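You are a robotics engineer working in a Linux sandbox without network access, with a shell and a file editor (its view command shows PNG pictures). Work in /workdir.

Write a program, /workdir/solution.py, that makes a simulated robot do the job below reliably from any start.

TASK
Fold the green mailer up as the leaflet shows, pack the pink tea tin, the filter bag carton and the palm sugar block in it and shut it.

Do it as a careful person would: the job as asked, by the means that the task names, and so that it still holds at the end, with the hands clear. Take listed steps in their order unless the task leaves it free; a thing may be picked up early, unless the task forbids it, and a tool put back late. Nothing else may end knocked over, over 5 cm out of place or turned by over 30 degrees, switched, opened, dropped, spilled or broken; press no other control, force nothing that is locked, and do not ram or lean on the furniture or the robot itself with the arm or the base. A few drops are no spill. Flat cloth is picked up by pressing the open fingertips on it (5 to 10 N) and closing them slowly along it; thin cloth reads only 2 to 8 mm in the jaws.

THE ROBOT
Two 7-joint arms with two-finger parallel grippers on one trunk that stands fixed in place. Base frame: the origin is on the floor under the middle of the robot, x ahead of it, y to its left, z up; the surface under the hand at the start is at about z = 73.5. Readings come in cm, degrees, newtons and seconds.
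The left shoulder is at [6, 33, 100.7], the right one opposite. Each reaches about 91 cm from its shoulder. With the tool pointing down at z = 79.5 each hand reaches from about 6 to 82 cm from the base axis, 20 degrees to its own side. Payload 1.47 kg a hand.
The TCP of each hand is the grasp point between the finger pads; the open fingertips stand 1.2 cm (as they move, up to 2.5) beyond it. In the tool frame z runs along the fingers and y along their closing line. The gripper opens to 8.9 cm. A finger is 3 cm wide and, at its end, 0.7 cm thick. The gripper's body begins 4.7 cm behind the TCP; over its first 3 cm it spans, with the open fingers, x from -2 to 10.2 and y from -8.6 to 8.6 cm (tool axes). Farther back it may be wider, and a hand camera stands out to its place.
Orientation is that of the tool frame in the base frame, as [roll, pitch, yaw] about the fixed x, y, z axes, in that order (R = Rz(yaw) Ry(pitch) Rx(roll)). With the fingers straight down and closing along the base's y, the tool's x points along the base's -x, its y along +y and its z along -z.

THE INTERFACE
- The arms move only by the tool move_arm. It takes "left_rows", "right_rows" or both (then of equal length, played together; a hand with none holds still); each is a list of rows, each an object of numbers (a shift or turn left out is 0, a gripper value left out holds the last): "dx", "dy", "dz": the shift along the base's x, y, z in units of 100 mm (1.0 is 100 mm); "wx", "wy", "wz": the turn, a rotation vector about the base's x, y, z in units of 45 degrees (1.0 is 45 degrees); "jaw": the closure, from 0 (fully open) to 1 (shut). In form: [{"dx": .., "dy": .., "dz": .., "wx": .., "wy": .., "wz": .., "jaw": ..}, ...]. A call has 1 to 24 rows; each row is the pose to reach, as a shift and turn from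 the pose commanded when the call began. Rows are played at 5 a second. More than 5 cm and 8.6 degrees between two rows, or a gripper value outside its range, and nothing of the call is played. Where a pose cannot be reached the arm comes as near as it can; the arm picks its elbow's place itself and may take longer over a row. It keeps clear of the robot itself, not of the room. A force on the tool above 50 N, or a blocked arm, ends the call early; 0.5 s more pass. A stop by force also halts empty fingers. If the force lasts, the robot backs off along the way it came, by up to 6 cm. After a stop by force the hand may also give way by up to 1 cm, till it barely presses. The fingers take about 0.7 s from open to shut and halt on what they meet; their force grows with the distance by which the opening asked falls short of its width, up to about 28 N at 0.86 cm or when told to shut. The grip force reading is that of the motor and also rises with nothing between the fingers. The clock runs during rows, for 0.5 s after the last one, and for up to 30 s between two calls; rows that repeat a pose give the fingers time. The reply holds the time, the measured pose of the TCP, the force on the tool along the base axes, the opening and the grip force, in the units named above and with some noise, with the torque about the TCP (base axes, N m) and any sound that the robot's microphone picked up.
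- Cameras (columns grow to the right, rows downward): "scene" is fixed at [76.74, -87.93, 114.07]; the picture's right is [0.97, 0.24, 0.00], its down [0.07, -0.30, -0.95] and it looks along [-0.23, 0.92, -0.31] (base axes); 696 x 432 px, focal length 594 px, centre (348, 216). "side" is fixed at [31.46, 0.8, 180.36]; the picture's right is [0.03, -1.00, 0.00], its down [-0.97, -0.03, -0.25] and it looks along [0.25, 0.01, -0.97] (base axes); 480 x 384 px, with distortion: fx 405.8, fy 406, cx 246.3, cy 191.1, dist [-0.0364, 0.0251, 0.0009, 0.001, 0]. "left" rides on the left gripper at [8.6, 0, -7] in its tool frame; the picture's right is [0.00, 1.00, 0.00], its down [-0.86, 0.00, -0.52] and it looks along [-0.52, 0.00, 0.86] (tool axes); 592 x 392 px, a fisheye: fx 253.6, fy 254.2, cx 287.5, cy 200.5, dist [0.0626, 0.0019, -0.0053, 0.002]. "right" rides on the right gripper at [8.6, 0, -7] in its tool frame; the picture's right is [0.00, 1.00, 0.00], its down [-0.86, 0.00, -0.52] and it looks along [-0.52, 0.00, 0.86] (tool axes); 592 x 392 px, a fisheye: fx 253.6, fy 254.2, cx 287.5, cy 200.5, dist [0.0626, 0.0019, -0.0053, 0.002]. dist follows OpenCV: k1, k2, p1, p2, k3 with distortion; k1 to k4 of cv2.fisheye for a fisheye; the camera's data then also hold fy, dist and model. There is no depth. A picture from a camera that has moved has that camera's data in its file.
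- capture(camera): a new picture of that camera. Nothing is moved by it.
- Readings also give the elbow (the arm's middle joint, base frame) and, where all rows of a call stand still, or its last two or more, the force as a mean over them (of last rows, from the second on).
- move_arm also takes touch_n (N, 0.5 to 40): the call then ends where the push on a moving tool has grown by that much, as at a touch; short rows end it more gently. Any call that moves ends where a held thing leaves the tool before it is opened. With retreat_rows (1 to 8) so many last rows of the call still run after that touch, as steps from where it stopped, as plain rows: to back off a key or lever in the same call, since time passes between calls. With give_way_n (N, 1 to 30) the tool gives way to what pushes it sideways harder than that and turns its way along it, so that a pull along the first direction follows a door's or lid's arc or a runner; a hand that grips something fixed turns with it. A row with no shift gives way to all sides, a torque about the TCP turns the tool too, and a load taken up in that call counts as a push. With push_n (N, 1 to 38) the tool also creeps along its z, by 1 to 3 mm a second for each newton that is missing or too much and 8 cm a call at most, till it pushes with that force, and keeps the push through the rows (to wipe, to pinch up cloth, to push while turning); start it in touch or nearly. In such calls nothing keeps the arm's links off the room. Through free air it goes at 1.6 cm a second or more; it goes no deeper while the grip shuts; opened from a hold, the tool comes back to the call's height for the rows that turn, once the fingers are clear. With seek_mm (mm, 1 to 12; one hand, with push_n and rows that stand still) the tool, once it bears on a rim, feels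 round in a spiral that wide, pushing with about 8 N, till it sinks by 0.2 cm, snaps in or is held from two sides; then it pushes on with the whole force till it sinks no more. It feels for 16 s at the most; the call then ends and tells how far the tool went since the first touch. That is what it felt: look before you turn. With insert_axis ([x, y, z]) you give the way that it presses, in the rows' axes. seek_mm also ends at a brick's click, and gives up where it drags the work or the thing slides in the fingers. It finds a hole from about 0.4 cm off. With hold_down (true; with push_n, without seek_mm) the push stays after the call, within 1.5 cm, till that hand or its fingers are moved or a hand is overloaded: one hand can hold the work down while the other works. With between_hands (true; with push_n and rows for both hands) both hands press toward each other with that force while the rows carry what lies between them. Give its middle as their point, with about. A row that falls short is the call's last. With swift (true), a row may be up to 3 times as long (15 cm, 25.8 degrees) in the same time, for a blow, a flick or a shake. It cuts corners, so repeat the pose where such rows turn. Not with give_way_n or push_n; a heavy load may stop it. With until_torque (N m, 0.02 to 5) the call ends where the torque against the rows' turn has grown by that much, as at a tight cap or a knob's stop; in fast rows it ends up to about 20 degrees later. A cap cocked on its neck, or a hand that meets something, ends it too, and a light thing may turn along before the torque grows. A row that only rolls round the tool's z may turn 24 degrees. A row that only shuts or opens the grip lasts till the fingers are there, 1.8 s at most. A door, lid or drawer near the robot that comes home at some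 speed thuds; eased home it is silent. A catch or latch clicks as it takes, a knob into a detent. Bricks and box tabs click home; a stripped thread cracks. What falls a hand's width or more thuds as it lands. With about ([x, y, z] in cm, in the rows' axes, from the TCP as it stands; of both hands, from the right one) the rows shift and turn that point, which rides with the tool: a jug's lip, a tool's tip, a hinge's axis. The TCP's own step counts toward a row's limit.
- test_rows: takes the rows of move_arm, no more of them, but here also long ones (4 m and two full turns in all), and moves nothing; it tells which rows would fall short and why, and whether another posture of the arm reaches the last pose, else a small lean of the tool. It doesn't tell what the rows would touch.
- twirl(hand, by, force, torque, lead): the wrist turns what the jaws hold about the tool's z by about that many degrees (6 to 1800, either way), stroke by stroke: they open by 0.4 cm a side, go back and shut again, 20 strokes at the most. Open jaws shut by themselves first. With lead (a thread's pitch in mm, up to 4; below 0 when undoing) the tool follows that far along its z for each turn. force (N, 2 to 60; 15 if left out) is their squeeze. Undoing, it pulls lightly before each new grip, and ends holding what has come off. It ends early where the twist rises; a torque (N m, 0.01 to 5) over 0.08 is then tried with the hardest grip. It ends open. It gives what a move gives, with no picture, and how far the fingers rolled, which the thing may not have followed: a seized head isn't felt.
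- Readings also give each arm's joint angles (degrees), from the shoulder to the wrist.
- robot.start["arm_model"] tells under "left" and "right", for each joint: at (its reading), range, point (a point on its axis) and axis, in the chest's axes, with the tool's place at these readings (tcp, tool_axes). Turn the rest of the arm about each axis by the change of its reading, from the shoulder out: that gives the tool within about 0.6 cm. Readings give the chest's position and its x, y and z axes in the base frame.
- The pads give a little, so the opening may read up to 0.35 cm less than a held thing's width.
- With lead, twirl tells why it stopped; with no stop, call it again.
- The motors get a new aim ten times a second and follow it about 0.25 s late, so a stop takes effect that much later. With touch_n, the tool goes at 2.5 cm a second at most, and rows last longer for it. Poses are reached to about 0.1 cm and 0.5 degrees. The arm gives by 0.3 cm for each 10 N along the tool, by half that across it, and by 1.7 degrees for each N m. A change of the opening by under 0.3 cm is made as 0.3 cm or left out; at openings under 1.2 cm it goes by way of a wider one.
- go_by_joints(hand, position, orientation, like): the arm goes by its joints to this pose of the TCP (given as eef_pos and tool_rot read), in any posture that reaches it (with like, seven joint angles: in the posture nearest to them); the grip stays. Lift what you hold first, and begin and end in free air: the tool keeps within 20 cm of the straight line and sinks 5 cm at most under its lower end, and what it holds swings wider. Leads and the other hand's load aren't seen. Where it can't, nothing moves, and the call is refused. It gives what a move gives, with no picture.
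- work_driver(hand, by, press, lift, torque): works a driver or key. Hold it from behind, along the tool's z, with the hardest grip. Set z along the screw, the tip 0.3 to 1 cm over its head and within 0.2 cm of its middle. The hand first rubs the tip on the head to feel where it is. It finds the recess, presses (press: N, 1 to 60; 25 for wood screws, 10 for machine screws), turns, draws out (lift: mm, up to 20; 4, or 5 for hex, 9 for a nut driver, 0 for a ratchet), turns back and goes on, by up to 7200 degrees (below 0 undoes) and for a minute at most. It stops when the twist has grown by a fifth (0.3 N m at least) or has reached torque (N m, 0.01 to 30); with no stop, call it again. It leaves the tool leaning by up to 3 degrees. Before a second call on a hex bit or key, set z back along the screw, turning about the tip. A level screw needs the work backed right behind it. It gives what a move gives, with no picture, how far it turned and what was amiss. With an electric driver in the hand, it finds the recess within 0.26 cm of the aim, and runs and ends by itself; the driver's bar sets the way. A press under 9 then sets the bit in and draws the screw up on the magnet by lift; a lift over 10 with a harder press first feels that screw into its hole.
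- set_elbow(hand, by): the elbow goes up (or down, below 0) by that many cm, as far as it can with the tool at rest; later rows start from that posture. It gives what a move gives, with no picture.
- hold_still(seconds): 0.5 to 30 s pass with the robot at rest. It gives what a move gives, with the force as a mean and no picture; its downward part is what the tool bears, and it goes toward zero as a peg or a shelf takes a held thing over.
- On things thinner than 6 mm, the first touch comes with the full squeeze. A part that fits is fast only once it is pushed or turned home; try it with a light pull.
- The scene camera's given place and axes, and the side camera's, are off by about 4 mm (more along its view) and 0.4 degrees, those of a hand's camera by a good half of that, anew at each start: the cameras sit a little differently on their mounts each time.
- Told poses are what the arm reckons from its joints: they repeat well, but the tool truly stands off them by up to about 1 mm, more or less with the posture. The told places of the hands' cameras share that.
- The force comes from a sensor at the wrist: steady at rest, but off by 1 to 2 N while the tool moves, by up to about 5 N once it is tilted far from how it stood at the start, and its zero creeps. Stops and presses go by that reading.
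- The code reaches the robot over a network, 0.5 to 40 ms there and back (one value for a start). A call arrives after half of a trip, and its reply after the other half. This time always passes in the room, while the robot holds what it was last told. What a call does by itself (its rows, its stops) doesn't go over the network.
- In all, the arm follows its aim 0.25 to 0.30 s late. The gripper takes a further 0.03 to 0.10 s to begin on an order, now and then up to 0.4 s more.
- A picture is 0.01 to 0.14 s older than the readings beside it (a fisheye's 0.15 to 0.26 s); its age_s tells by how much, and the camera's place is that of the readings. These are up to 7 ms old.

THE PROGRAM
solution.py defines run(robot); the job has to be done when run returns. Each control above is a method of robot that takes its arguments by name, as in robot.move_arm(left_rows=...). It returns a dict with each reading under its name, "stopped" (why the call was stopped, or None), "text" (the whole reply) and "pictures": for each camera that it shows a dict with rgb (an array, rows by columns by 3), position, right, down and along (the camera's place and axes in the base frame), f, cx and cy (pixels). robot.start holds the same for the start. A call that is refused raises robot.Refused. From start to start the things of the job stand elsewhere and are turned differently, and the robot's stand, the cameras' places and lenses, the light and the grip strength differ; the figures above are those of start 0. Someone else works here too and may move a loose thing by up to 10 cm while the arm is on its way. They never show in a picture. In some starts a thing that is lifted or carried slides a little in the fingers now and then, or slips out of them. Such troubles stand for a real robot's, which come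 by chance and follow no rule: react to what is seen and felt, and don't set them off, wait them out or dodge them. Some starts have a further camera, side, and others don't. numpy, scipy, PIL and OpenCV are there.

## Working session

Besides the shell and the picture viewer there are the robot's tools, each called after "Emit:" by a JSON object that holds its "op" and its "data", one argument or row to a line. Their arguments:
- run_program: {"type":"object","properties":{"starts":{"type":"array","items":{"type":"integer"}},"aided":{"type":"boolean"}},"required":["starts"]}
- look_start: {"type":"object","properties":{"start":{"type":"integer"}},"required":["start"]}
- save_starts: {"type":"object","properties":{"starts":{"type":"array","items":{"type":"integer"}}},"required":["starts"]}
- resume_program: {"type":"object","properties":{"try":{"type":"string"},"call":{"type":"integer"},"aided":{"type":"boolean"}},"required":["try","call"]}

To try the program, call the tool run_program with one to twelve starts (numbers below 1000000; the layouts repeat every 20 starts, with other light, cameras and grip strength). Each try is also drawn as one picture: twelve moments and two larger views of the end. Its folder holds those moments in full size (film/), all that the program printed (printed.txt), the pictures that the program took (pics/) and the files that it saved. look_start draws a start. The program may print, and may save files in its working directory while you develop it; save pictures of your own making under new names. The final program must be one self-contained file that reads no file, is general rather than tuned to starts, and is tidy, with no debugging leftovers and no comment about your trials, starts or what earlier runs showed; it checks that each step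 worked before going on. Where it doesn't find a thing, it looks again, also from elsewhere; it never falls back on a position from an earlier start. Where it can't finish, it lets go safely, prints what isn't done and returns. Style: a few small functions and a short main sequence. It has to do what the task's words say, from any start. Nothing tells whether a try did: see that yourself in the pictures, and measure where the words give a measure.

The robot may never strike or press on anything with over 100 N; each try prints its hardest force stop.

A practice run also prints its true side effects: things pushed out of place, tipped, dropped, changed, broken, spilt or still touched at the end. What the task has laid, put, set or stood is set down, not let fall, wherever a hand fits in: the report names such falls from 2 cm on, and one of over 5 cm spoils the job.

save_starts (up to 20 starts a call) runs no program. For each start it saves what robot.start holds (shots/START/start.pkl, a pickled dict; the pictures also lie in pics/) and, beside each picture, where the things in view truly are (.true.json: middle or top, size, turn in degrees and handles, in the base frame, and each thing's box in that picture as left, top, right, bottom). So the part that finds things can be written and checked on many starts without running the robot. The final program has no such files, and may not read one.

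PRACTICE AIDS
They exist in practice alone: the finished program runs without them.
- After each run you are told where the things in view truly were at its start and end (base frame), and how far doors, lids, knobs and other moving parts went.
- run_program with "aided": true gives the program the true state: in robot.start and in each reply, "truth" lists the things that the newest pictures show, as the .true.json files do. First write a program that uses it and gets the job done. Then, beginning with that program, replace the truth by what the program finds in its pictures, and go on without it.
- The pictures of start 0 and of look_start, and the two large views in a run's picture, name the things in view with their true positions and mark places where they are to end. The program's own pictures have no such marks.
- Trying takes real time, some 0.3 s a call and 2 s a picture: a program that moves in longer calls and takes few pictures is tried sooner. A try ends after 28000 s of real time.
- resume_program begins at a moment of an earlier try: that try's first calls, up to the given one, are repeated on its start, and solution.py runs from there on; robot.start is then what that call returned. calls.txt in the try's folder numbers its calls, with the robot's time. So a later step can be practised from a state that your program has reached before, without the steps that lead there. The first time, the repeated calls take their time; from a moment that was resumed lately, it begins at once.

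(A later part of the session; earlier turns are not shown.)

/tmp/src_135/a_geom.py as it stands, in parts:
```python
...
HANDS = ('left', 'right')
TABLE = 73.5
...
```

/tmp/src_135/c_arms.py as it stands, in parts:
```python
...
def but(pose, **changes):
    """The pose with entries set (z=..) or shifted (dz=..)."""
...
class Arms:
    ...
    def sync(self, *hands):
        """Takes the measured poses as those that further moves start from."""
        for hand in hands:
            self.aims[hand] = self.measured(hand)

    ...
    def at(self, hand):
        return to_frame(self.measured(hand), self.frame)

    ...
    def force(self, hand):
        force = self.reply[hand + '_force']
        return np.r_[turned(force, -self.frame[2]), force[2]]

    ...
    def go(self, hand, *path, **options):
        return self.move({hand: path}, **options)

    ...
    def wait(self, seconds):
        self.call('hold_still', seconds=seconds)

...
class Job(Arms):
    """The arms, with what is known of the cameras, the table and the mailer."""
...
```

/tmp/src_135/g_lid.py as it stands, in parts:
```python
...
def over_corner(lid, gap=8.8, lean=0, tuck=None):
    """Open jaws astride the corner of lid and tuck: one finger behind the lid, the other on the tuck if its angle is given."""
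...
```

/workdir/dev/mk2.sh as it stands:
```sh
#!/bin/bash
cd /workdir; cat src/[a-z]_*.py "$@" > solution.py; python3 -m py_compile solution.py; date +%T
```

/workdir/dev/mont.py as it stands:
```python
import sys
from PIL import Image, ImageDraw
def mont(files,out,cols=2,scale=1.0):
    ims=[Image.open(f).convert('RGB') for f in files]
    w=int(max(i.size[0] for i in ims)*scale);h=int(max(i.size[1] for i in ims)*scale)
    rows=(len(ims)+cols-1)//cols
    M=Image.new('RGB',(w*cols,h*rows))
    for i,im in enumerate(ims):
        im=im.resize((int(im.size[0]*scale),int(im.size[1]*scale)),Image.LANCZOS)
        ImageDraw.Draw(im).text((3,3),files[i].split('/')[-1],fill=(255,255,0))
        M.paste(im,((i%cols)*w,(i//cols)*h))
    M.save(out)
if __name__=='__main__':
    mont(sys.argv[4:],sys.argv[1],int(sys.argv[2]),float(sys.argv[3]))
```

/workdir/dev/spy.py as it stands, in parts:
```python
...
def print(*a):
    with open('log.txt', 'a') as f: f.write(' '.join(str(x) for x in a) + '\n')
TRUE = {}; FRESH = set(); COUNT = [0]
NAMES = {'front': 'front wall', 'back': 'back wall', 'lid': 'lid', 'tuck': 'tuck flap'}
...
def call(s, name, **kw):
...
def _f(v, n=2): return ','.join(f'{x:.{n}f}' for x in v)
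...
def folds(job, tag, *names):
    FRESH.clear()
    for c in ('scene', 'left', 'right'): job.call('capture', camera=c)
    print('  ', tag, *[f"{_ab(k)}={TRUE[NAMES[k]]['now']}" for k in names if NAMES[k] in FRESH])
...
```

```bash
cd /workdir; cat > /tmp/o1.py <<'E'
def run(robot):
    robot.start = {'chest position': [0, 0, 100.7], **robot.start}
    job = Job(robot); job.reply = robot.start
    print(job.reply['text'])
    for c in ('scene', 'left', 'right'): job.call('capture', camera=c)
    m = TRUE['green mailer']; job.frame = np.array([*m['centre'][:2], m['yaw'], TABLE]); print(m)
    for h in HANDS: job.gap[h] = job.reply[h + '_opening']
    job.sync(*HANDS)
    for h in HANDS: print(h, _f(job.at(h)), _f(job.force(h), 1))
    folds(job, 'f', *NAMES)
E
dev/mk2.sh dev/spy.py /tmp/o1.py; python3 dev/mont.py /tmp/m.png 2 1 runs/135_start273/pics/377_right.png runs/135_start273/pics/388_right.png
```

```text
05:32:08
```

View /tmp/m.png

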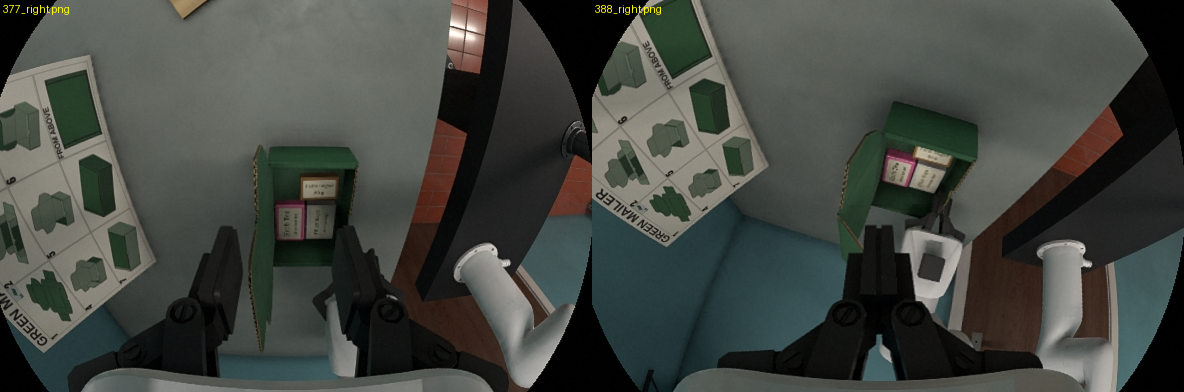

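Emit:
{"op": "resume_program", "data": {
  "try": "135_start278",
  "call": 424,
  "aided": true
}}

```text
start 278: the program ran to its end; ended at 715 s after 6 calls; force stops 1, the hardest at 50 N; side effects: mailer lid is still touched; mailer flap is still touched; mailer right roll is still touched; picture: runs/136_start278/film.png
truly, at the start (base frame, cm): green mailer middle [56.0, 22.9, 73.6], turned -58.0 degrees; pink tea tin middle [58.8, -12.5, 75.4], turned 141.0 degrees; green mailer inside top [56.4, 23.1, 73.8], turned -58.0 degrees; filter bag carton middle [52.7, -19.2, 75.3], turned 132.0 degrees; palm sugar block middle [46.7, -25.8, 75.3], turned 140.0 degrees; order board middle [52.7, -19.2, 73.9], turned 137.0 degrees; green mailer front wall middle [48.4, 18.1, 73.6], turned to 0.0 degrees (shut 90.0, open 0.0); green mailer left front ear middle [42.3, 28.1, 73.6], turned to -0.0 degrees (shut 90.0, open 0.0); green mailer right front ear middle [54.6, 8.3, 73.6], turned to -0.0 degrees (shut 90.0, open 0.0); green mailer left outer wall middle [49.4, 33.5, 73.6], turned to -0.0 degrees (shut 90.0, open 0.0); green mailer left wall top middle [47.6, 36.5, 73.6], turned to 0.0 degrees (shut 90.0, open 0.0); green mailer left inner wall middle [45.8, 39.4, 73.6], turned to 0.0 degrees (shut 90.0, open 0.0); green mailer right outer wall middle [62.6, 12.3, 73.6], turned to -0.0 degrees (shut 90.0, open 0.0); green mailer back wall middle [63.7, 27.7, 73.6], turned to -0.0 degrees (shut 90.0, open 0.0); green mailer left back ear middle [57.5, 37.5, 73.6], turned to 0.0 degrees (shut 90.0, open 0.0); green mailer right wall top middle [64.4, 9.3, 73.6], turned to 0.0 degrees (shut 90.0, open 0.0)
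truly, at the end (base frame, cm): green mailer middle [49.4, 17.2, 73.6], turned -91.0 degrees; pink tea tin middle [52.4, 20.9, 74.8], turned -90.0 degrees; green mailer inside top [49.8, 17.2, 73.8], turned -91.0 degrees; filter bag carton middle [47.3, 20.9, 74.7], turned -90.0 degrees; palm sugar block middle [47.9, 14.1, 74.7], turned 179.0 degrees; green mailer right wall top middle [49.3, 8.2, 79.9], turned to 92.0 degrees (shut 90.0, open 0.0); green mailer right lid wing middle [49.0, 8.9, 81.5], turned to 88.6 degrees (shut 90.0, open 0.0); green mailer right outer wall middle [49.3, 7.8, 76.8], turned to 90.1 degrees (shut 90.0, open 0.0); green mailer right inner wall middle [49.3, 8.6, 76.8], turned to 87.3 degrees (shut 90.0, open 0.0); green mailer tuck flap middle [45.1, 17.3, 84.0], turned to 108.1 degrees (shut 90.0, open 0.0); green mailer right front ear middle [46.0, 8.2, 76.7], turned to 89.6 degrees (shut 90.0, open 0.0); green mailer right back ear middle [52.5, 8.1, 76.6], turned to 89.6 degrees (shut 90.0, open 0.0); green mailer lid middle [50.6, 17.1, 83.3], turned to 53.0 degrees (shut 90.0, open 0.0); green mailer front wall middle [43.5, 17.3, 76.8], turned to 89.8 degrees (shut 90.0, open 0.0); green mailer back wall middle [55.3, 17.1, 76.8], turned to 91.2 degrees (shut 90.0, open 0.0); green mailer left lid wing middle [49.3, 25.4, 81.5], turned to 89.6 degrees (shut 90.0, open 0.0)
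truly, parts that move: green mailer front wall turns from 90 (shut) to 0 (open) degrees: 0 at the start, 0 to 154.6 on the way, 89.8 at the end; green mailer left front ear turns from 90 (shut) to 0 (open) degrees: -0 at the start, -57.3 to 149.4 on the way, 89.5 at the end; green mailer right front ear turns from 90 (shut) to 0 (open) degrees: -0 at the start, -57.3 to 149.8 on the way, 89.6 at the end; green mailer left outer wall turns from 90 (shut) to 0 (open) degrees: -0 at the start, -0.3 to 90.4 on the way, 89.6 at the end; green mailer left wall top turns from 90 (shut) to 0 (open) degrees: 0 at the start, -0.4 to 98 on the way, 92.5 at the end; green mailer left inner wall turns from 90 (shut) to 0 (open) degrees: 0 at the start, 0 to 109.4 on the way, 86.8 at the end; green mailer right outer wall turns from 90 (shut) to 0 (open) degrees: -0 at the start, -0 to 90.4 on the way, 90.1 at the end; green mailer back wall turns from 90 (shut) to 0 (open) degrees: -0 at the start, -0 to 153.2 on the way, 91.2 at the end
```

```bash
cd /workdir; cat runs/136_start278/log.txt | cut -c1-260; python3 dev/mont.py /tmp/m2.png 3 0.8 runs/136_start278/pics/$(ls runs/136_start278/pics | grep scene.png | head -1) runs/136_start278/pics/$(ls runs/136_start278/pics | grep left.png | head -1) runs/136_start278/pics/$(ls runs/136_start278/pics | grep right.png | head -1)
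```

```text
time: 715.1
left_eef_pos: [45.55, 13.39, 87.34]
left_tool_rot: [159.9, 14.0, 83.7]
left_force: [-1.9, 0.2, 3.1]
left_moment: [0.07, 0.05, 0.02]
left_opening: 3.07
left_grip_force: 4.4
left_joint angles: [15.4, -7.7, 12.4, 151.3, 27.9, 13.8, 88.4]
left_elbow: [6.8, 31.6, 130.42]
right_eef_pos: [48.99, 6.33, 80.69]
right_tool_rot: [179.9, 25.8, -91.2]
right_force: [0.3, -0.6, 1.6]
right_moment: [-0.02, 0.0, -0.01]
right_opening: 8.9
right_grip_force: 0.4
right_joint angles: [33.7, 26.5, 5.6, 115.2, 40.3, 27.3, 95.1]
right_elbow: [20.51, -22.7, 124.6]
left joints allow a turn about the tool's z of: [330.0, -90.0]
chest position: [-0.01, 0.01, 100.7]
chest axes: [[1.0, 0.0001, 0.0001], [-0.0001, 1.0, 0.0001], [-0.0001, -0.0001, 1.0]]
stops so far: 1, the hardest at 50 N
stopped in row 8 (right hand): the force on the tool passed its limit at 50 N (the readings are from after the stop); the commanded pose is now the measured one
{'name': 'green mailer', 'centre': [49.4, 17.2, 73.6], 'size': [18.6, 11.8, 0.3], 'yaw': -91.0, 'tilt': 0, 'foot_top_z': [73.5, 73.8]}
left 4.51,-2.99,11.60,177.19,-15.23,-18.97,3.07 -0.2,-1.9,3.1
right 10.35,-0.22,6.11,-0.18,25.80,0.01,8.90 0.6,0.3,1.6
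   f front=89.8 back=91.2 lid=53.0 tuck=108.1 LW=89.6 RFE=89.6 RBE=89.6 RW=88.6 RO=90.1 RT=92.0 RI=87.3
```

View /tmp/m2.png

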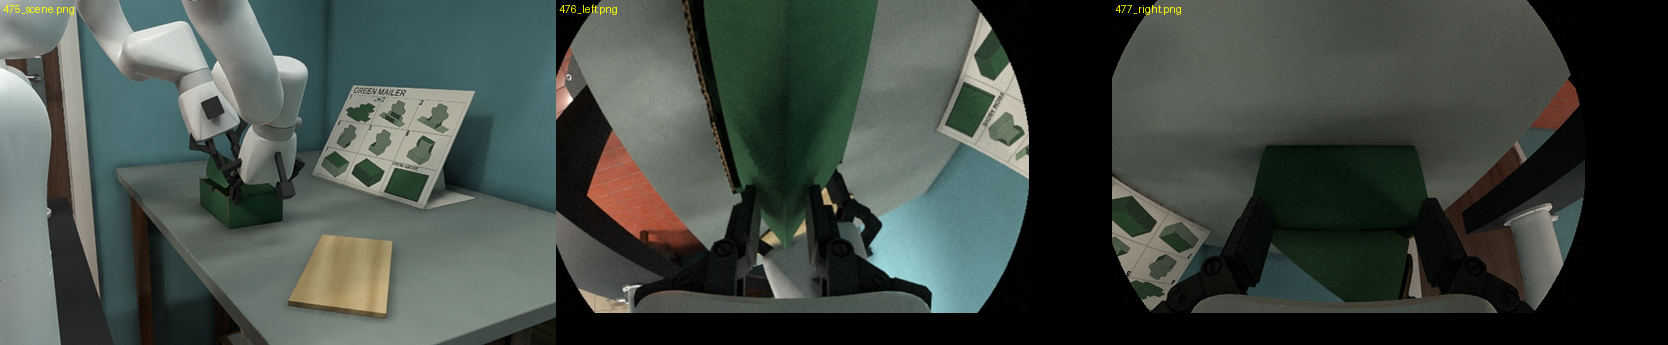

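```bash
cd /workdir; cat > /tmp/o1.py <<'E'
def run(robot):
    robot.start = {'chest position': [0, 0, 100.7], **robot.start}
    job = Job(robot); job.reply = robot.start
    job.frame = np.array([49.4, 17.2, -91, TABLE])
    for h in HANDS: job.gap[h] = job.reply[h + '_opening']
    job.sync(*HANDS)
    def tell(tag): print(tag, job.reply['time'], *[f"{h[0]}[{_f(job.at(h)[:6])}] F[{_f(job.force(h), 1)}]" for h in HANDS], _f(job.reply['right_moment']), job.reply['right_joint angles'])
    tell('start')
    try:
        for t in (65, 77, 89, 101, 112, 123, 123, 123):
            job.go('left', over_corner(53, tuck=t)); tell(t)
        for i in range(4): job.wait(0.5); tell('w')
    except Trouble: tell('stop')
E
dev/mk2.sh dev/spy.py /tmp/o1.py
```

```text
05:41:33
```

Emit:
{"op": "resume_program", "data": {
  "try": "135_start278",
  "call": 423
}}

```text
start 278: the program ran to its end; ended at 726 s after 12 calls; force stops 0; side effects: mailer lid is still touched; mailer flap is still touched; mailer right side is still touched; mailer right roll is still touched; picture: runs/137_start278/film.png
truly, at the start (base frame, cm): green mailer middle [56.0, 22.9, 73.6], turned -58.0 degrees; pink tea tin middle [58.8, -12.5, 75.4], turned 141.0 degrees; green mailer inside top [56.4, 23.1, 73.8], turned -58.0 degrees; filter bag carton middle [52.7, -19.2, 75.3], turned 132.0 degrees; palm sugar block middle [46.7, -25.8, 75.3], turned 140.0 degrees; order board middle [52.7, -19.2, 73.9], turned 137.0 degrees; green mailer front wall middle [48.4, 18.1, 73.6], turned to 0.0 degrees (shut 90.0, open 0.0); green mailer left front ear middle [42.3, 28.1, 73.6], turned to -0.0 degrees (shut 90.0, open 0.0); green mailer right front ear middle [54.6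, 8.3, 73.6], turned to -0.0 degrees (shut 90.0, open 0.0); green mailer left outer wall middle [49.4, 33.5, 73.6], turned to -0.0 degrees (shut 90.0, open 0.0); green mailer left wall top middle [47.6, 36.5, 73.6], turned to 0.0 degrees (shut 90.0, open 0.0); green mailer left inner wall middle [45.8, 39.4, 73.6], turned to 0.0 degrees (shut 90.0, open 0.0); green mailer right outer wall middle [62.6, 12.3, 73.6], turned to -0.0 degrees (shut 90.0, open 0.0); green mailer back wall middle [63.7, 27.7, 73.6], turned to -0.0 degrees (shut 90.0, open 0.0); green mailer left back ear middle [57.5, 37.5, 73.6], turned to 0.0 degrees (shut 90.0, open 0.0); green mailer right wall top middle [64.4, 9.3, 73.6], turned to 0.0 degrees (shut 90.0, open 0.0)
truly, at the end (base frame, cm): green mailer middle [49.0, 17.2, 73.6], turned -91.0 degrees; pink tea tin middle [52.1, 20.9, 74.8], turned -90.0 degrees; green mailer inside top [49.4, 17.2, 73.8], turned -91.0 degrees; filter bag carton middle [46.9, 20.9, 74.7], turned -90.0 degrees; palm sugar block middle [47.6, 14.2, 74.7], turned 179.0 degrees; green mailer right wall top middle [48.9, 8.3, 79.9], turned to 92.1 degrees (shut 90.0, open 0.0); green mailer right lid wing middle [48.9, 8.9, 81.7], turned to 88.9 degrees (shut 90.0, open 0.0); green mailer right outer wall middle [48.9, 7.9, 76.8], turned to 90.4 degrees (shut 90.0, open 0.0); green mailer right inner wall middle [48.9, 8.6, 76.8], turned to 87.2 degrees (shut 90.0, open 0.0); green mailer tuck flap middle [46.0, 17.2, 84.2], turned to 127.0 degrees (shut 90.0, open 0.0); green mailer right back ear middle [52.2, 8.1, 76.7], turned to 90.2 degrees (shut 90.0, open 0.0); green mailer right front ear middle [45.6, 8.3, 76.7], turned to 90.0 degrees (shut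 90.0, open 0.0); green mailer lid middle [50.6, 17.2, 83.5], turned to 53.4 degrees (shut 90.0, open 0.0); green mailer front wall middle [43.1, 17.3, 76.8], turned to 89.8 degrees (shut 90.0, open 0.0); green mailer back wall middle [55.0, 17.1, 76.8], turned to 88.6 degrees (shut 90.0, open 0.0); green mailer left lid wing middle [49.2, 25.4, 81.7], turned to 89.6 degrees (shut 90.0, open 0.0)
truly, parts that move: green mailer front wall turns from 90 (shut) to 0 (open) degrees: 0 at the start, 0 to 154.6 on the way, 89.8 at the end; green mailer left front ear turns from 90 (shut) to 0 (open) degrees: -0 at the start, -57.3 to 149.4 on the way, 89.5 at the end; green mailer right front ear turns from 90 (shut) to 0 (open) degrees: -0 at the start, -57.3 to 149.8 on the way, 90 at the end; green mailer left outer wall turns from 90 (shut) to 0 (open) degrees: -0 at the start, -0.3 to 90.4 on the way, 89.6 at the end; green mailer left wall top turns from 90 (shut) to 0 (open) degrees: 0 at the start, -0.4 to 98 on the way, 92.5 at the end; green mailer left inner wall turns from 90 (shut) to 0 (open) degrees: 0 at the start, 0 to 109.4 on the way, 86.8 at the end; green mailer right outer wall turns from 90 (shut) to 0 (open) degrees: -0 at the start, -0 to 90.4 on the way, 90.4 at the end; green mailer back wall turns from 90 (shut) to 0 (open) degrees: -0 at the start, -0 to 153.2 on the way, 88.6 at the end
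```

```bash
cd /workdir; cat runs/137_start278/log.txt | cut -c1-260
```

```text
start 713.0 l[4.60,-3.79,13.14,182.29,-15.31,19.67] F[-1.1,0.4,1.6] r[10.36,-0.29,6.03,0.02,25.60,0.10] F[2.9,-3.2,17.1] 0.21,0.52,0.24 [33.9, 26.6, 5.4, 115.1, 39.8, 27.4, 95.4]
65 714.0 l[4.47,-3.25,12.27,181.17,-15.11,4.38] F[-2.3,-1.2,1.9] r[10.36,-0.28,6.03,0.02,25.60,0.10] F[3.0,-3.1,17.2] 0.24,0.50,0.23 [33.9, 26.6, 5.4, 115.1, 39.8, 27.5, 95.4]
77 715.3 l[4.50,-3.18,12.04,180.28,-14.89,-1.44] F[0.7,-1.5,2.1] r[10.35,-0.28,6.03,0.02,25.60,0.10] F[3.2,-2.8,16.8] 0.27,0.50,0.22 [33.9, 26.6, 5.4, 115.1, 39.8, 27.4, 95.4]
89 716.6 l[4.50,-3.04,11.75,179.17,-15.04,-7.01] F[0.6,-2.8,2.9] r[10.35,-0.28,6.03,-0.08,25.60,0.06] F[2.7,-3.3,16.7] 0.23,0.41,0.16 [33.9, 26.6, 5.4, 115.1, 39.8, 27.4, 95.4]
101 717.9 l[4.45,-2.83,11.57,178.55,-14.97,-13.03] F[0.2,-3.7,3.4] r[10.33,-0.27,6.02,-0.10,25.70,-0.04] F[3.0,-2.8,18.3] 0.27,0.52,0.16 [33.9, 26.6, 5.5, 115.1, 40.0, 27.2, 95.3]
112 719.2 l[4.44,-2.65,11.42,178.02,-15.20,-18.18] F[0.2,-4.4,3.3] r[10.32,-0.25,6.01,-0.20,25.70,-0.09] F[2.5,-2.8,18.1] 0.27,0.49,0.12 [33.9, 26.6, 5.5, 115.1, 40.1, 27.2, 95.3]
123 720.5 l[4.43,-2.33,11.43,177.34,-15.16,-23.94] F[0.5,-2.9,3.5] r[10.31,-0.24,6.02,-0.20,25.70,-0.09] F[3.0,-3.1,18.3] 0.29,0.45,0.12 [33.9, 26.7, 5.5, 115.1, 40.1, 27.1, 95.4]
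123 721.3 l[4.43,-2.32,11.43,177.25,-15.21,-24.01] F[0.2,-2.8,3.6] r[10.30,-0.23,6.02,-0.20,25.70,-0.09] F[2.7,-3.2,18.1] 0.26,0.46,0.10 [33.9, 26.7, 5.5, 115.1, 40.1, 27.2, 95.4]
123 722.0 l[4.43,-2.32,11.43,177.25,-15.21,-24.01] F[0.2,-2.6,3.6] r[10.30,-0.23,6.02,-0.20,25.70,-0.09] F[2.7,-3.0,18.3] 0.26,0.48,0.12 [33.9, 26.7, 5.5, 115.1, 40.1, 27.2, 95.4]
w 723.1 l[4.42,-2.32,11.43,177.25,-15.21,-24.01] F[0.2,-2.6,3.5] r[10.30,-0.23,6.02,-0.20,25.70,-0.09] F[2.6,-2.8,18.2] 0.26,0.48,0.12 [33.9, 26.7, 5.5, 115.1, 40.1, 27.1, 95.4]
w 724.1 l[4.42,-2.31,11.43,177.25,-15.21,-24.01] F[0.1,-2.6,3.5] r[10.30,-0.23,6.01,-0.20,25.70,-0.09] F[2.5,-2.9,18.5] 0.23,0.46,0.11 [33.9, 26.7, 5.5, 115.1, 40.1, 27.1, 95.4]
w 725.1 l[4.42,-2.31,11.43,177.35,-15.17,-24.04] F[0.1,-2.3,3.4] r[10.30,-0.22,6.01,-0.20,25.70,-0.09] F[2.7,-3.0,18.4] 0.26,0.43,0.11 [33.9, 26.7, 5.5, 115.1, 40.1, 27.1, 95.4]
w 726.2 l[4.42,-2.31,11.43,177.35,-15.17,-24.04] F[0.0,-2.2,3.3] r[10.29,-0.22,6.01,-0.20,25.70,-0.09] F[2.4,-3.1,18.2] 0.24,0.43,0.09 [33.9, 26.7, 5.5, 115.1, 40.1, 27.1, 95.4]
```

```bash
cd /workdir; cat > /tmp/o1.py <<'E'
def run(robot):
    robot.start = {'chest position': [0, 0, 100.7], **robot.start}
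    job = Job(robot); job.reply = robot.start
    job.frame = np.array([49.4, 17.2, -91, TABLE])
    for h in HANDS: job.gap[h] = job.reply[h + '_opening']
    job.sync(*HANDS)
    def tell(tag): print(tag, job.reply['time'], *[f"{h[0]}[{_f(job.at(h)[:6])}] F[{_f(job.force(h), 1)}] o{job.reply[h + '_opening']} g{job.reply[h + '_grip_force']}" for h in HANDS])
    tell('start')
    try:
        for dv, dz in ((0, 0), (0.3, 0), (-0.3, 0), (0, -0.3), (0, 0.3), (-0.3, -0.3), (0.3, -0.3)):
            job.go('left', *[but(over_corner(53, tuck=t), dv=dv, dz=dz) for t in (65, 77, 89, 101, 112, 123, 123, 123)]); tell((dv, dz))
            job.go('left', over_corner(53, 6, -20))
    except Trouble: tell('stop')
E
dev/mk2.sh dev/spy.py /tmp/o1.py
```

```text
05:51:29
```

Emit:
{"op": "resume_program", "data": {
  "try": "135_start278",
  "call": 423
}}

```text
start 278: the program ran to its end; ended at 743 s after 14 calls; force stops 0; side effects: mailer lid is still touched; mailer right side is still touched; picture: runs/138_start278/film.png
truly, at the start (base frame, cm): green mailer middle [56.0, 22.9, 73.6], turned -58.0 degrees; pink tea tin middle [58.8, -12.5, 75.4], turned 141.0 degrees; green mailer inside top [56.4, 23.1, 73.8], turned -58.0 degrees; filter bag carton middle [52.7, -19.2, 75.3], turned 132.0 degrees; palm sugar block middle [46.7, -25.8, 75.3], turned 140.0 degrees; order board middle [52.7, -19.2, 73.9], turned 137.0 degrees; green mailer front wall middle [48.4, 18.1, 73.6], turned to 0.0 degrees (shut 90.0, open 0.0); green mailer left front ear middle [42.3, 28.1, 73.6], turned to -0.0 degrees (shut 90.0, open 0.0); green mailer right front ear middle [54.6, 8.3, 73.6], turned to -0.0 degrees (shut 90.0, open 0.0); green mailer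 left outer wall middle [49.4, 33.5, 73.6], turned to -0.0 degrees (shut 90.0, open 0.0); green mailer left wall top middle [47.6, 36.5, 73.6], turned to 0.0 degrees (shut 90.0, open 0.0); green mailer left inner wall middle [45.8, 39.4, 73.6], turned to 0.0 degrees (shut 90.0, open 0.0); green mailer right outer wall middle [62.6, 12.3, 73.6], turned to -0.0 degrees (shut 90.0, open 0.0); green mailer back wall middle [63.7, 27.7, 73.6], turned to -0.0 degrees (shut 90.0, open 0.0); green mailer left back ear middle [57.5, 37.5, 73.6], turned to 0.0 degrees (shut 90.0, open 0.0); green mailer right wall top middle [64.4, 9.3, 73.6], turned to 0.0 degrees (shut 90.0, open 0.0)
truly, at the end (base frame, cm): green mailer middle [49.3, 17.2, 73.6], turned -91.0 degrees; pink tea tin middle [52.4, 20.9, 74.8], turned -91.0 degrees; green mailer inside top [49.7, 17.2, 73.8], turned -91.0 degrees; filter bag carton middle [47.3, 21.0, 74.7], turned -91.0 degrees; palm sugar block middle [47.9, 14.2, 74.7], turned 179.0 degrees; green mailer right wall top middle [49.1, 8.3, 79.9], turned to 92.1 degrees (shut 90.0, open 0.0); green mailer right lid wing middle [48.9, 9.0, 81.7], turned to 88.9 degrees (shut 90.0, open 0.0); green mailer right outer wall middle [49.1, 7.9, 76.8], turned to 90.4 degrees (shut 90.0, open 0.0); green mailer right inner wall middle [49.1, 8.6, 76.8], turned to 87.2 degrees (shut 90.0, open 0.0); green mailer tuck flap middle [43.8, 17.4, 85.4], turned to 73.9 degrees (shut 90.0, open 0.0); green mailer lid middle [50.6, 17.2, 83.5], turned to 50.8 degrees (shut 90.0, open 0.0); green mailer front wall middle [43.4, 17.4, 76.8], turned to 89.8 degrees (shut 90.0, open 0.0); green mailer back wall middle [55.1, 17.1, 76.8], turned to 91.2 degrees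 (shut 90.0, open 0.0); green mailer left lid wing middle [49.3, 25.5, 81.7], turned to 89.6 degrees (shut 90.0, open 0.0); green mailer left wall top middle [49.5, 26.2, 80.0], turned to 89.5 degrees (shut 90.0, open 0.0); green mailer left inner wall middle [49.5, 25.9, 76.9], turned to 89.9 degrees (shut 90.0, open 0.0)
truly, parts that move: green mailer front wall turns from 90 (shut) to 0 (open) degrees: 0 at the start, 0 to 89.8 on the way, 89.8 at the end; green mailer left front ear turns from 90 (shut) to 0 (open) degrees: -0 at the start, -0 to -0 on the way, -0 at the end; green mailer right front ear turns from 90 (shut) to 0 (open) degrees: -0 at the start, -0 to -0 on the way, -0 at the end; green mailer left outer wall turns from 90 (shut) to 0 (open) degrees: -0 at the start, -0 to -0 on the way, -0 at the end; green mailer left wall top turns from 90 (shut) to 0 (open) degrees: 0 at the start, 0 to 92.4 on the way, 89.5 at the end; green mailer left inner wall turns from 90 (shut) to 0 (open) degrees: 0 at the start, 0 to 89.9 on the way, 89.9 at the end; green mailer right outer wall turns from 90 (shut) to 0 (open) degrees: -0 at the start, -0 to 90.4 on the way, 90.4 at the end; green mailer back wall turns from 90 (shut) to 0 (open) degrees: -0 at the start, -0 to 91.2 on the way, 91.2 at the end
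```

```bash
cd /workdir; cat runs/138_start278/log.txt | cut -c1-260; grep -h -A0 "50 N" runs/1[0-3]*/printed.txt | cut -c1-70 | sort | uniq -c; grep -l "50 N" runs/*/printed.txt runs/*/log.txt | tail -12
```

```text
start 713.0 l[4.60,-3.79,13.14,182.29,-15.31,19.67] F[-1.1,0.4,1.6] o5.7 g0.2 r[10.36,-0.29,6.03,0.02,25.60,0.10] F[2.9,-3.2,17.1] o8.93 g1.1
(0, 0) 715.4 l[4.49,-2.41,11.40,176.94,-15.33,-23.83] F[1.1,-3.3,4.0] o2.88 g1.3 r[10.31,-0.13,5.99,-0.29,25.70,-0.50] F[2.5,-1.5,16.9] o8.96 g2.4
(0.3, 0) 719.6 l[4.49,-2.02,11.54,176.79,-15.43,-24.18] F[1.0,-2.3,4.3] o2.72 g4.1 r[10.33,-0.11,5.90,-0.14,25.80,-0.62] F[1.9,-1.9,18.3] o9.02 g3.1
(-0.3, 0) 724.5 l[4.62,-2.62,11.36,176.80,-15.52,-24.07] F[1.1,-1.9,3.1] o2.85 g0.9 r[10.34,-0.09,5.82,-0.14,25.70,-0.62] F[1.1,-1.2,16.8] o9.09 g4.4
(0, -0.3) 728.7 l[4.58,-2.30,11.07,177.13,-15.24,-23.78] F[-0.1,-2.7,3.9] o2.88 g2.0 r[10.35,-0.03,5.74,-0.21,25.80,-0.56] F[1.9,-0.6,18.1] o9.12 g5.3
(0, 0.3) 732.8 l[4.60,-2.31,11.64,176.65,-15.46,-23.85] F[0.9,-2.0,3.1] o2.85 g1.4 r[10.37,-0.01,5.70,-0.31,25.80,-0.61] F[1.9,-0.6,17.9] o9.12 g5.2
(-0.3, -0.3) 736.9 l[4.62,-2.63,11.06,176.77,-15.42,-23.98] F[0.5,-2.1,3.1] o2.91 g0.8 r[10.41,-0.02,5.59,-0.19,25.70,-0.46] F[3.1,-1.5,17.5] o9.15 g4.9
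(0.3, -0.3) 741.1 l[4.61,-1.94,11.13,176.80,-15.43,-24.28] F[1.1,-3.0,5.1] o2.72 g4.0 r[10.44,-0.02,5.52,-0.29,25.70,-0.50] F[2.8,-1.5,17.4] o9.15 g4.5
      2 --
      3 shut: a move fell short: stopped in row 8 (right hand): the force on t
runs/065_start40/log.txt
runs/068_start54/log.txt
runs/068_start61/log.txt
runs/073_start70/log.txt
runs/088_start84/log.txt
runs/100_start118/log.txt
runs/107_start129/log.txt
runs/117_start216/log.txt
runs/118_start218/log.txt
runs/125_start219/log.txt
runs/128_start206/log.txt
runs/136_start278/log.txt
```

```bash
cd /workdir; for r in 125_start219 128_start206 118_start218 117_start216; do echo $r; grep -B3 -A2 "50 N" runs/$r/log.txt | cut -c1-190 | head -8; done
```

```text
125_start219
room {'near': 27.5, 'far': 83.0, 'board': 4.0, 'middle': [64.9, -11.4], 'spare': [46.0, -20.0]}
step survey  True #5
#10 19s confirm [41.3,22.1,-40.1] q0.93 err[-0.07,-0.08 -0.1]
   TROUBLE 12 stopped in row 4 (left hand): the force on the tool passed its limit at 50 N (the readings are  < push_blank:633 line_up:665 calibrate:674
calibrate: a move fell short: stopped in row 4 (left hand): the force on the tool passed its limit at 50 N (the readings are from after the stop); the commanded pose is now the measured one
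#15 23s stop L[-15.20,8.36,0.01] F[-0.0,-0.6,0.1] R[16.49,-4.86,0.02] F[0.2,-0.2,0.4]
#23 34s overview [43.7,21.9,-37.6] q0.93 err[0.08,-0.10 -0.6]
128_start206
#388 659s stand_by [51.2,14.5,-90.5] q0.89 err[-0.12,0.23 0.5] lid=-3/-3.2
#391 662s confirm [51.3,14.4,-91.3] q0.82 err[0.04,0.26 -0.3]
#395 664s shut [51.3,14.6,-90.5] q0.89 err[-0.09,0.30 0.5]
   TROUBLE 397 stopped in row 7 (right hand): the force on the tool passed its limit at 50 N (the readings are < shut:1241
shut: a move fell short: stopped in row 7 (right hand): the force on the tool passed its limit at 50 N (the readings are from after the stop); the commanded pose is now the measured one
#400 672s stop L[4.42,-2.85,11.57] F[-1.6,-3.6,4.0] R[10.34,0.07,6.13] F[0.5,0.4,3.2]
#408 680s overview [51.6,14.5,-91.2] q0.93 err[-0.02,-0.02 -0.2] lid=30/29.1
118_start218
left joints allow a turn about the tool's z of: [330.0, -90.0]
chest position: [0.01, -0.01, 100.7]
chest axes: [[1.0, 0.0001, 0.0001], [-0.0001, 1.0, 0.0], [-0.0001, 0.0, 1.0]]
stops so far: 1, the hardest at 50 N
stopped in row 8 (right hand): the force on the tool passed its limit at 50 N (the readings are from after the stop); the com
#3 687s start L[4.37,-2.97,11.46] F[0.1,1.9,1.4] R[10.13,-0.15,6.18] F[2.7,-1.2,3.5]
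front=89.9 back=91.2 lid=54.9 tuck=126.0 LW=89.4 LT=92.0 RFE=89.6 RBE=89.6 RW=89.1 RO=89.8 RT=87.9 RI=91.5
117_start216
left joints allow a turn about the tool's z of: [360.0, -140.0]
chest position: [-0.01, -0.02, 100.68]
chest axes: [[1.0, 0.0, 0.0], [0.0, 1.0, 0.0001], [0.0, -0.0001, 1.0]]
stops so far: 1, the hardest at 50 N
stopped in row 5 (right hand): the force on the tool passed its limit at 50 N (the readings are from after the stop); the command
#3 712s start L[4.50,-3.91,9.85] F[-0.4,-1.0,0.7] R[10.20,-0.73,6.04] F[1.0,1.2,0.5]
front=90.1 back=90.9 lid=63.8 tuck=109.0 LFE=89.5 LW=91.5 LO=89.6 LT=92.1 LI=87.2 RW=88.9 RO=89.8 RT=83.4 RI=95.9
```

```bash
cd /workdir; dev/mk2.sh; cmp solution.py /tmp/solution_135.py && echo same; head -20 solution.py; grep -n "#" solution.py | cut -c1-170; grep -nE "open\(|pickle|truth|np\.load|imread|imwrite|print\(" solution.py | cut -c1-150; python3 -m pyflakes solution.py 2>&1 | head
```

```text
05:53:20
same
"""Folds a die-cut mailer, packs three goods in it and shuts it, with two arms and their hand cameras.

Lengths are in cm and angles in degrees. A frame is [x, y, yaw, z]. The mailer's frame lies under the middle of its
base, with u along the front wall and v toward the lid. A hand's pose is [u, v, z, heading, lean_u, lean_v, gap]:
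the point between the fingertips, the side its camera is on, where the wrist leans to, and the opening of the jaws.
"""
import contextlib
import re

import cv2
import numpy as np
from scipy.ndimage import minimum_filter
from scipy.spatial.transform import Rotation

HANDS = ('left', 'right')
TABLE = 73.5
OPEN = 8.9
CARD = 0.3
BOARD = 0.9
GOODS = {
29:# ---------------------------------------------------------------- geometry
110:# ---------------------------------------------------------------- seeing
291:# ---------------------------------------------------------------- moving
556:# ---------------------------------------------------------------- lining up the flat blank
687:# ---------------------------------------------------------------- front and back wall
811:# ---------------------------------------------------------------- side walls
952:# ---------------------------------------------------------------- packing
1178:# ---------------------------------------------------------------- shutting
1258:# ---------------------------------------------------------------- the job
1286:            print(f'{step.__name__}: {trouble}')
1299:            print('Not done:', ', '.join(step[0] for step in steps[done:]))
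1301:    print('The mailer is folded, packed and shut.')
python3.13: No module named pyflakes
```

Emit:
{"op": "run_program", "data": {
  "starts": [280,281,282,283,284,285,286,287,288,289]
}}

```text
start 280: the program ran to its end; ended at 684 s after 410 calls; force stops 0; side effects: none; picture: runs/139_start280/film.png
truly, at the start (base frame, cm): green mailer middle [50.1, 0.3, 73.6], turned 23.0 degrees; pink tea tin middle [73.7, -24.1, 75.4], turned 98.0 degrees; green mailer inside top [50.0, 0.7, 73.8], turned 23.0 degrees; filter bag carton middle [64.8, -24.8, 75.3], turned 89.0 degrees; palm sugar block middle [55.8, -25.4, 75.3], turned 97.0 degrees; green mailer back wall middle [46.6, 8.7, 73.6], turned to -0.0 degrees (shut 90.0, open 0.0); green mailer lid middle [43.1, 16.9, 73.6], turned to -0.0 degrees (shut 90.0, open 0.0); green mailer left back ear middle [35.9, 4.0, 73.6], turned to 0.0 degrees (shut 90.0, open 0.0); green mailer left lid wing middle [33.4, 12.8, 73.6], turned to 0.0 degrees (shut 90.0, open 0.0); green mailer right back ear middle [57.3, 13.1, 73.6], turned to 0.0 degrees (shut 90.0, open 0.0); green mailer right lid wing middle [52.8, 21.0, 73.6], turned to 0.0 degrees (shut 90.0, open 0.0); green mailer tuck flap middle [39.8, 24.7, 73.6], turned to -0.0 degrees (shut 90.0, open 0.0); green mailer left outer wall middle [38.6, -4.5, 73.6], turned to -0.0 degrees (shut 90.0, open 0.0); green mailer right outer wall middle [61.6, 5.2, 73.6], turned to -0.0 degrees (shut 90.0, open 0.0); order board middle [64.8, -24.8, 73.9], turned 94.0 degrees; green mailer left wall top middle [35.4, -5.9, 73.6], turned to -0.0 degrees (shut 90.0, open 0.0)
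truly, at the end (base frame, cm): green mailer middle [48.9, 15.3, 73.6], turned -93.0 degrees; pink tea tin middle [52.0, 18.9, 74.8], turned -93.0 degrees; filter bag carton middle [46.9, 19.1, 74.7], turned -90.0 degrees; palm sugar block middle [47.5, 12.3, 74.7], turned 177.0 degrees; green mailer right wall top middle [48.5, 6.3, 79.9], turned to 92.5 degrees (shut 90.0, open 0.0); green mailer left wall top middle [49.3, 24.3, 79.9], turned to 92.0 degrees (shut 90.0, open 0.0); green mailer right lid wing middle [48.6, 7.0, 77.4], turned to 89.0 degrees (shut 90.0, open 0.0); green mailer left lid wing middle [49.3, 23.5, 77.4], turned to 89.0 degrees (shut 90.0, open 0.0); green mailer right outer wall middle [48.5, 5.9, 76.8], turned to 89.6 degrees (shut 90.0, open 0.0); green mailer right front ear middle [45.2, 6.4, 76.7], turned to 89.5 degrees (shut 90.0, open 0.0); green mailer right inner wall middle [48.5, 6.6, 76.8], turned to 86.9 degrees (shut 90.0, open 0.0); green mailer left outer wall middle [49.3, 24.6, 76.8], turned to 89.6 degrees (shut 90.0, open 0.0); green mailer left front ear middle [46.0, 24.4, 76.7], turned to 89.5 degrees (shut 90.0, open 0.0); green mailer left inner wall middle [49.3, 23.9, 76.8], turned to 87.4 degrees (shut 90.0, open 0.0); green mailer lid middle [48.9, 15.3, 79.8], turned to 90.7 degrees (shut 90.0, open 0.0); green mailer left back ear middle [52.5, 24.1, 76.6], turned to 89.5 degrees (shut 90.0, open 0.0)
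truly, parts that move: green mailer back wall turns from 90 (shut) to 0 (open) degrees: -0 at the start, -0 to 152.5 on the way, 91 at the end; green mailer lid turns from 90 (shut) to 0 (open) degrees: -0 at the start, -25.1 to 90.8 on the way, 90.7 at the end; green mailer left back ear turns from 90 (shut) to 0 (open) degrees: 0 at the start, -46 to 154.4 on the way, 89.5 at the end; green mailer left lid wing turns from 90 (shut) to 0 (open) degrees: 0 at the start, 0 to 149 on the way, 89 at the end; green mailer right back ear turns from 90 (shut) to 0 (open) degrees: 0 at the start, -46 to 160.5 on the way, 89.5 at the end; green mailer right lid wing turns from 90 (shut) to 0 (open) degrees: 0 at the start, -1.7 to 147.9 on the way, 89 at the end; green mailer tuck flap turns from 90 (shut) to 0 (open) degrees: -0 at the start, -0 to 120.7 on the way, 88.9 at the end; green mailer left outer wall turns from 90 (shut) to 0 (open) degrees: -0 at the start, -0.8 to 90.4 on the way, 89.6 at the end
The mailer is folded, packed and shut.

start 281: the program ran to its end; ended at 690 s after 406 calls; force stops 0; side effects: none; picture: runs/139_start281/film.png
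truly, at the start (base frame, cm): green mailer middle [43.9, 12.2, 73.6], turned -126.0 degrees; pink tea tin middle [61.8, -27.3, 75.4], turned 61.0 degrees; green mailer inside top [44.2, 12.0, 73.8], turned -126.0 degrees; filter bag carton middle [54.2, -22.4, 75.3], turned 52.0 degrees; palm sugar block middle [46.6, -17.6, 75.3], turned 60.0 degrees; green mailer left outer wall middle [51.2, 22.4, 73.6], turned to -0.0 degrees (shut 90.0, open 0.0); order board middle [54.2, -22.4, 73.9], turned 57.0 degrees; green mailer left wall top middle [53.2, 25.2, 73.6], turned to 0.0 degrees (shut 90.0, open 0.0); green mailer left front ear middle [43.5, 26.9, 73.6], turned to -0.0 degrees (shut 90.0, open 0.0); green mailer left back ear middle [57.9, 16.4, 73.6], turned to 0.0 degrees (shut 90.0, open 0.0); green mailer left inner wall middle [55.2, 28.0, 73.6], turned to 0.0 degrees (shut 90.0, open 0.0); green mailer front wall middle [36.6, 17.5, 73.6], turned to 0.0 degrees (shut 90.0, open 0.0); green mailer back wall middle [51.2, 6.9, 73.6], turned to -0.0 degrees (shut 90.0, open 0.0); green mailer left lid wing middle [64.6, 10.2, 73.6], turned to 0.0 degrees (shut 90.0, open 0.0); green mailer lid middle [58.4, 1.7, 73.6], turned to -0.0 degrees (shut 90.0, open 0.0); green mailer right outer wall middle [36.5, 2.1, 73.6], turned to -0.0 degrees (shut 90.0, open 0.0)
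truly, at the end (base frame, cm): green mailer middle [48.9, 17.9, 73.6], turned -93.0 degrees; pink tea tin middle [51.9, 21.6, 74.8], turned 88.0 degrees; green mailer inside top [49.3, 17.9, 73.8], turned -93.0 degrees; filter bag carton middle [46.8, 22.1, 74.7], turned 89.0 degrees; palm sugar block middle [47.1, 14.9, 74.7], turned 179.0 degrees; green mailer right wall top middle [48.4, 8.9, 79.9], turned to 92.4 degrees (shut 90.0, open 0.0); green mailer left wall top middle [49.3, 26.9, 79.9], turned to 91.9 degrees (shut 90.0, open 0.0); green mailer right lid wing middle [48.5, 9.6, 77.4], turned to 89.0 degrees (shut 90.0, open 0.0); green mailer left lid wing middle [49.3, 26.1, 77.4], turned to 89.9 degrees (shut 90.0, open 0.0); green mailer right front ear middle [45.1, 9.0, 76.7], turned to 89.5 degrees (shut 90.0, open 0.0); green mailer right outer wall middle [48.4, 8.5, 76.8], turned to 89.6 degrees (shut 90.0, open 0.0); green mailer left outer wall middle [49.3, 27.2, 76.8], turned to 89.6 degrees (shut 90.0, open 0.0); green mailer left front ear middle [46.0, 27.0, 76.7], turned to 89.5 degrees (shut 90.0, open 0.0); green mailer right inner wall middle [48.5, 9.2, 76.8], turned to 86.9 degrees (shut 90.0, open 0.0); green mailer left inner wall middle [49.3, 26.5, 76.8], turned to 87.5 degrees (shut 90.0, open 0.0); green mailer lid middle [48.9, 17.9, 79.7], turned to 91.2 degrees (shut 90.0, open 0.0)
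truly, parts that move: green mailer left outer wall turns from 90 (shut) to 0 (open) degrees: -0 at the start, -0.3 to 90.4 on the way, 89.6 at the end; green mailer left wall top turns from 90 (shut) to 0 (open) degrees: 0 at the start, -0.6 to 98.1 on the way, 91.9 at the end; green mailer left front ear turns from 90 (shut) to 0 (open) degrees: -0 at the start, -48 to 150.1 on the way, 89.5 at the end; green mailer left back ear turns from 90 (shut) to 0 (open) degrees: 0 at the start, -51.4 to 156.4 on the way, 89.5 at the end; green mailer left inner wall turns from 90 (shut) to 0 (open) degrees: 0 at the start, 0 to 108.7 on the way, 87.5 at the end; green mailer front wall turns from 90 (shut) to 0 (open) degrees: 0 at the start, 0 to 151.9 on the way, 89.3 at the end; green mailer back wall turns from 90 (shut) to 0 (open) degrees: -0 at the start, -0 to 154 on the way, 91 at the end; green mailer left lid wing turns from 90 (shut) to 0 (open) degrees: 0 at the start, 0 to 154.9 on the way, 89.9 at the end
The mailer is folded, packed and shut.

start 282: the program ran to its end; ended at 737 s after 445 calls; force stops 0; side effects: none; picture: runs/139_start282/film.png
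truly, at the start (base frame, cm): green mailer middle [48.7, 16.5, 73.6], turned -83.0 degrees; pink tea tin middle [64.9, -24.9, 75.4], turned 68.0 degrees; green mailer inside top [49.1, 16.6, 73.8], turned -83.0 degrees; filter bag carton middle [56.8, -20.9, 75.3], turned 59.0 degrees; palm sugar block middle [48.8, -16.9, 75.3], turned 67.0 degrees; green mailer front wall middle [39.7, 15.4, 73.6], turned to 0.0 degrees (shut 90.0, open 0.0); green mailer left front ear middle [38.4, 27.0, 73.6], turned to -0.0 degrees (shut 90.0, open 0.0); green mailer left outer wall middle [47.2, 28.9, 73.6], turned to -0.0 degrees (shut 90.0, open 0.0); green mailer right front ear middle [41.3, 3.9, 73.6], turned to -0.0 degrees (shut 90.0, open 0.0); green mailer back wall middle [57.7, 17.6, 73.6], turned to -0.0 degrees (shut 90.0, open 0.0); green mailer right outer wall middle [50.2, 4.1, 73.6], turned to -0.0 degrees (shut 90.0, open 0.0); green mailer left wall top middle [46.7, 32.4, 73.6], turned to 0.0 degrees (shut 90.0, open 0.0); green mailer left back ear middle [56.1, 29.2, 73.6], turned to 0.0 degrees (shut 90.0, open 0.0); green mailer right wall top middle [50.7, 0.7, 73.6], turned to 0.0 degrees (shut 90.0, open 0.0); order board middle [56.8, -20.9, 73.9], turned 64.0 degrees; green mailer left inner wall middle [46.3, 35.8, 73.6], turned to 0.0 degrees (shut 90.0, open 0.0)
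truly, at the end (base frame, cm): green mailer middle [48.4, 17.6, 73.6], turned -90.0 degrees; pink tea tin middle [51.3, 21.0, 74.8], turned -90.0 degrees; green mailer inside top [48.8, 17.6, 73.8], turned -90.0 degrees; filter bag carton middle [46.3, 21.6, 74.7], turned 91.0 degrees; palm sugar block middle [46.8, 14.4, 74.7], turned -179.0 degrees; green mailer right wall top middle [48.4, 8.5, 79.9], turned to 92.6 degrees (shut 90.0, open 0.0); green mailer left wall top middle [48.4, 26.6, 79.9], turned to 92.1 degrees (shut 90.0, open 0.0); green mailer right lid wing middle [48.5, 9.4, 77.4], turned to 89.8 degrees (shut 90.0, open 0.0); green mailer left lid wing middle [48.5, 25.8, 77.4], turned to 89.0 degrees (shut 90.0, open 0.0); green mailer right outer wall middle [48.4, 8.2, 76.8], turned to 89.6 degrees (shut 90.0, open 0.0); green mailer right inner wall middle [48.4, 8.9, 76.8], turned to 86.8 degrees (shut 90.0, open 0.0); green mailer left outer wall middle [48.4, 26.9, 76.8], turned to 89.6 degrees (shut 90.0, open 0.0); green mailer left front ear middle [45.1, 26.6, 76.7], turned to 89.5 degrees (shut 90.0, open 0.0); green mailer left inner wall middle [48.4, 26.2, 76.8], turned to 87.2 degrees (shut 90.0, open 0.0); green mailer lid middle [48.4, 17.6, 79.7], turned to 91.2 degrees (shut 90.0, open 0.0); green mailer right back ear middle [51.6, 8.6, 76.6], turned to 89.5 degrees (shut 90.0, open 0.0)
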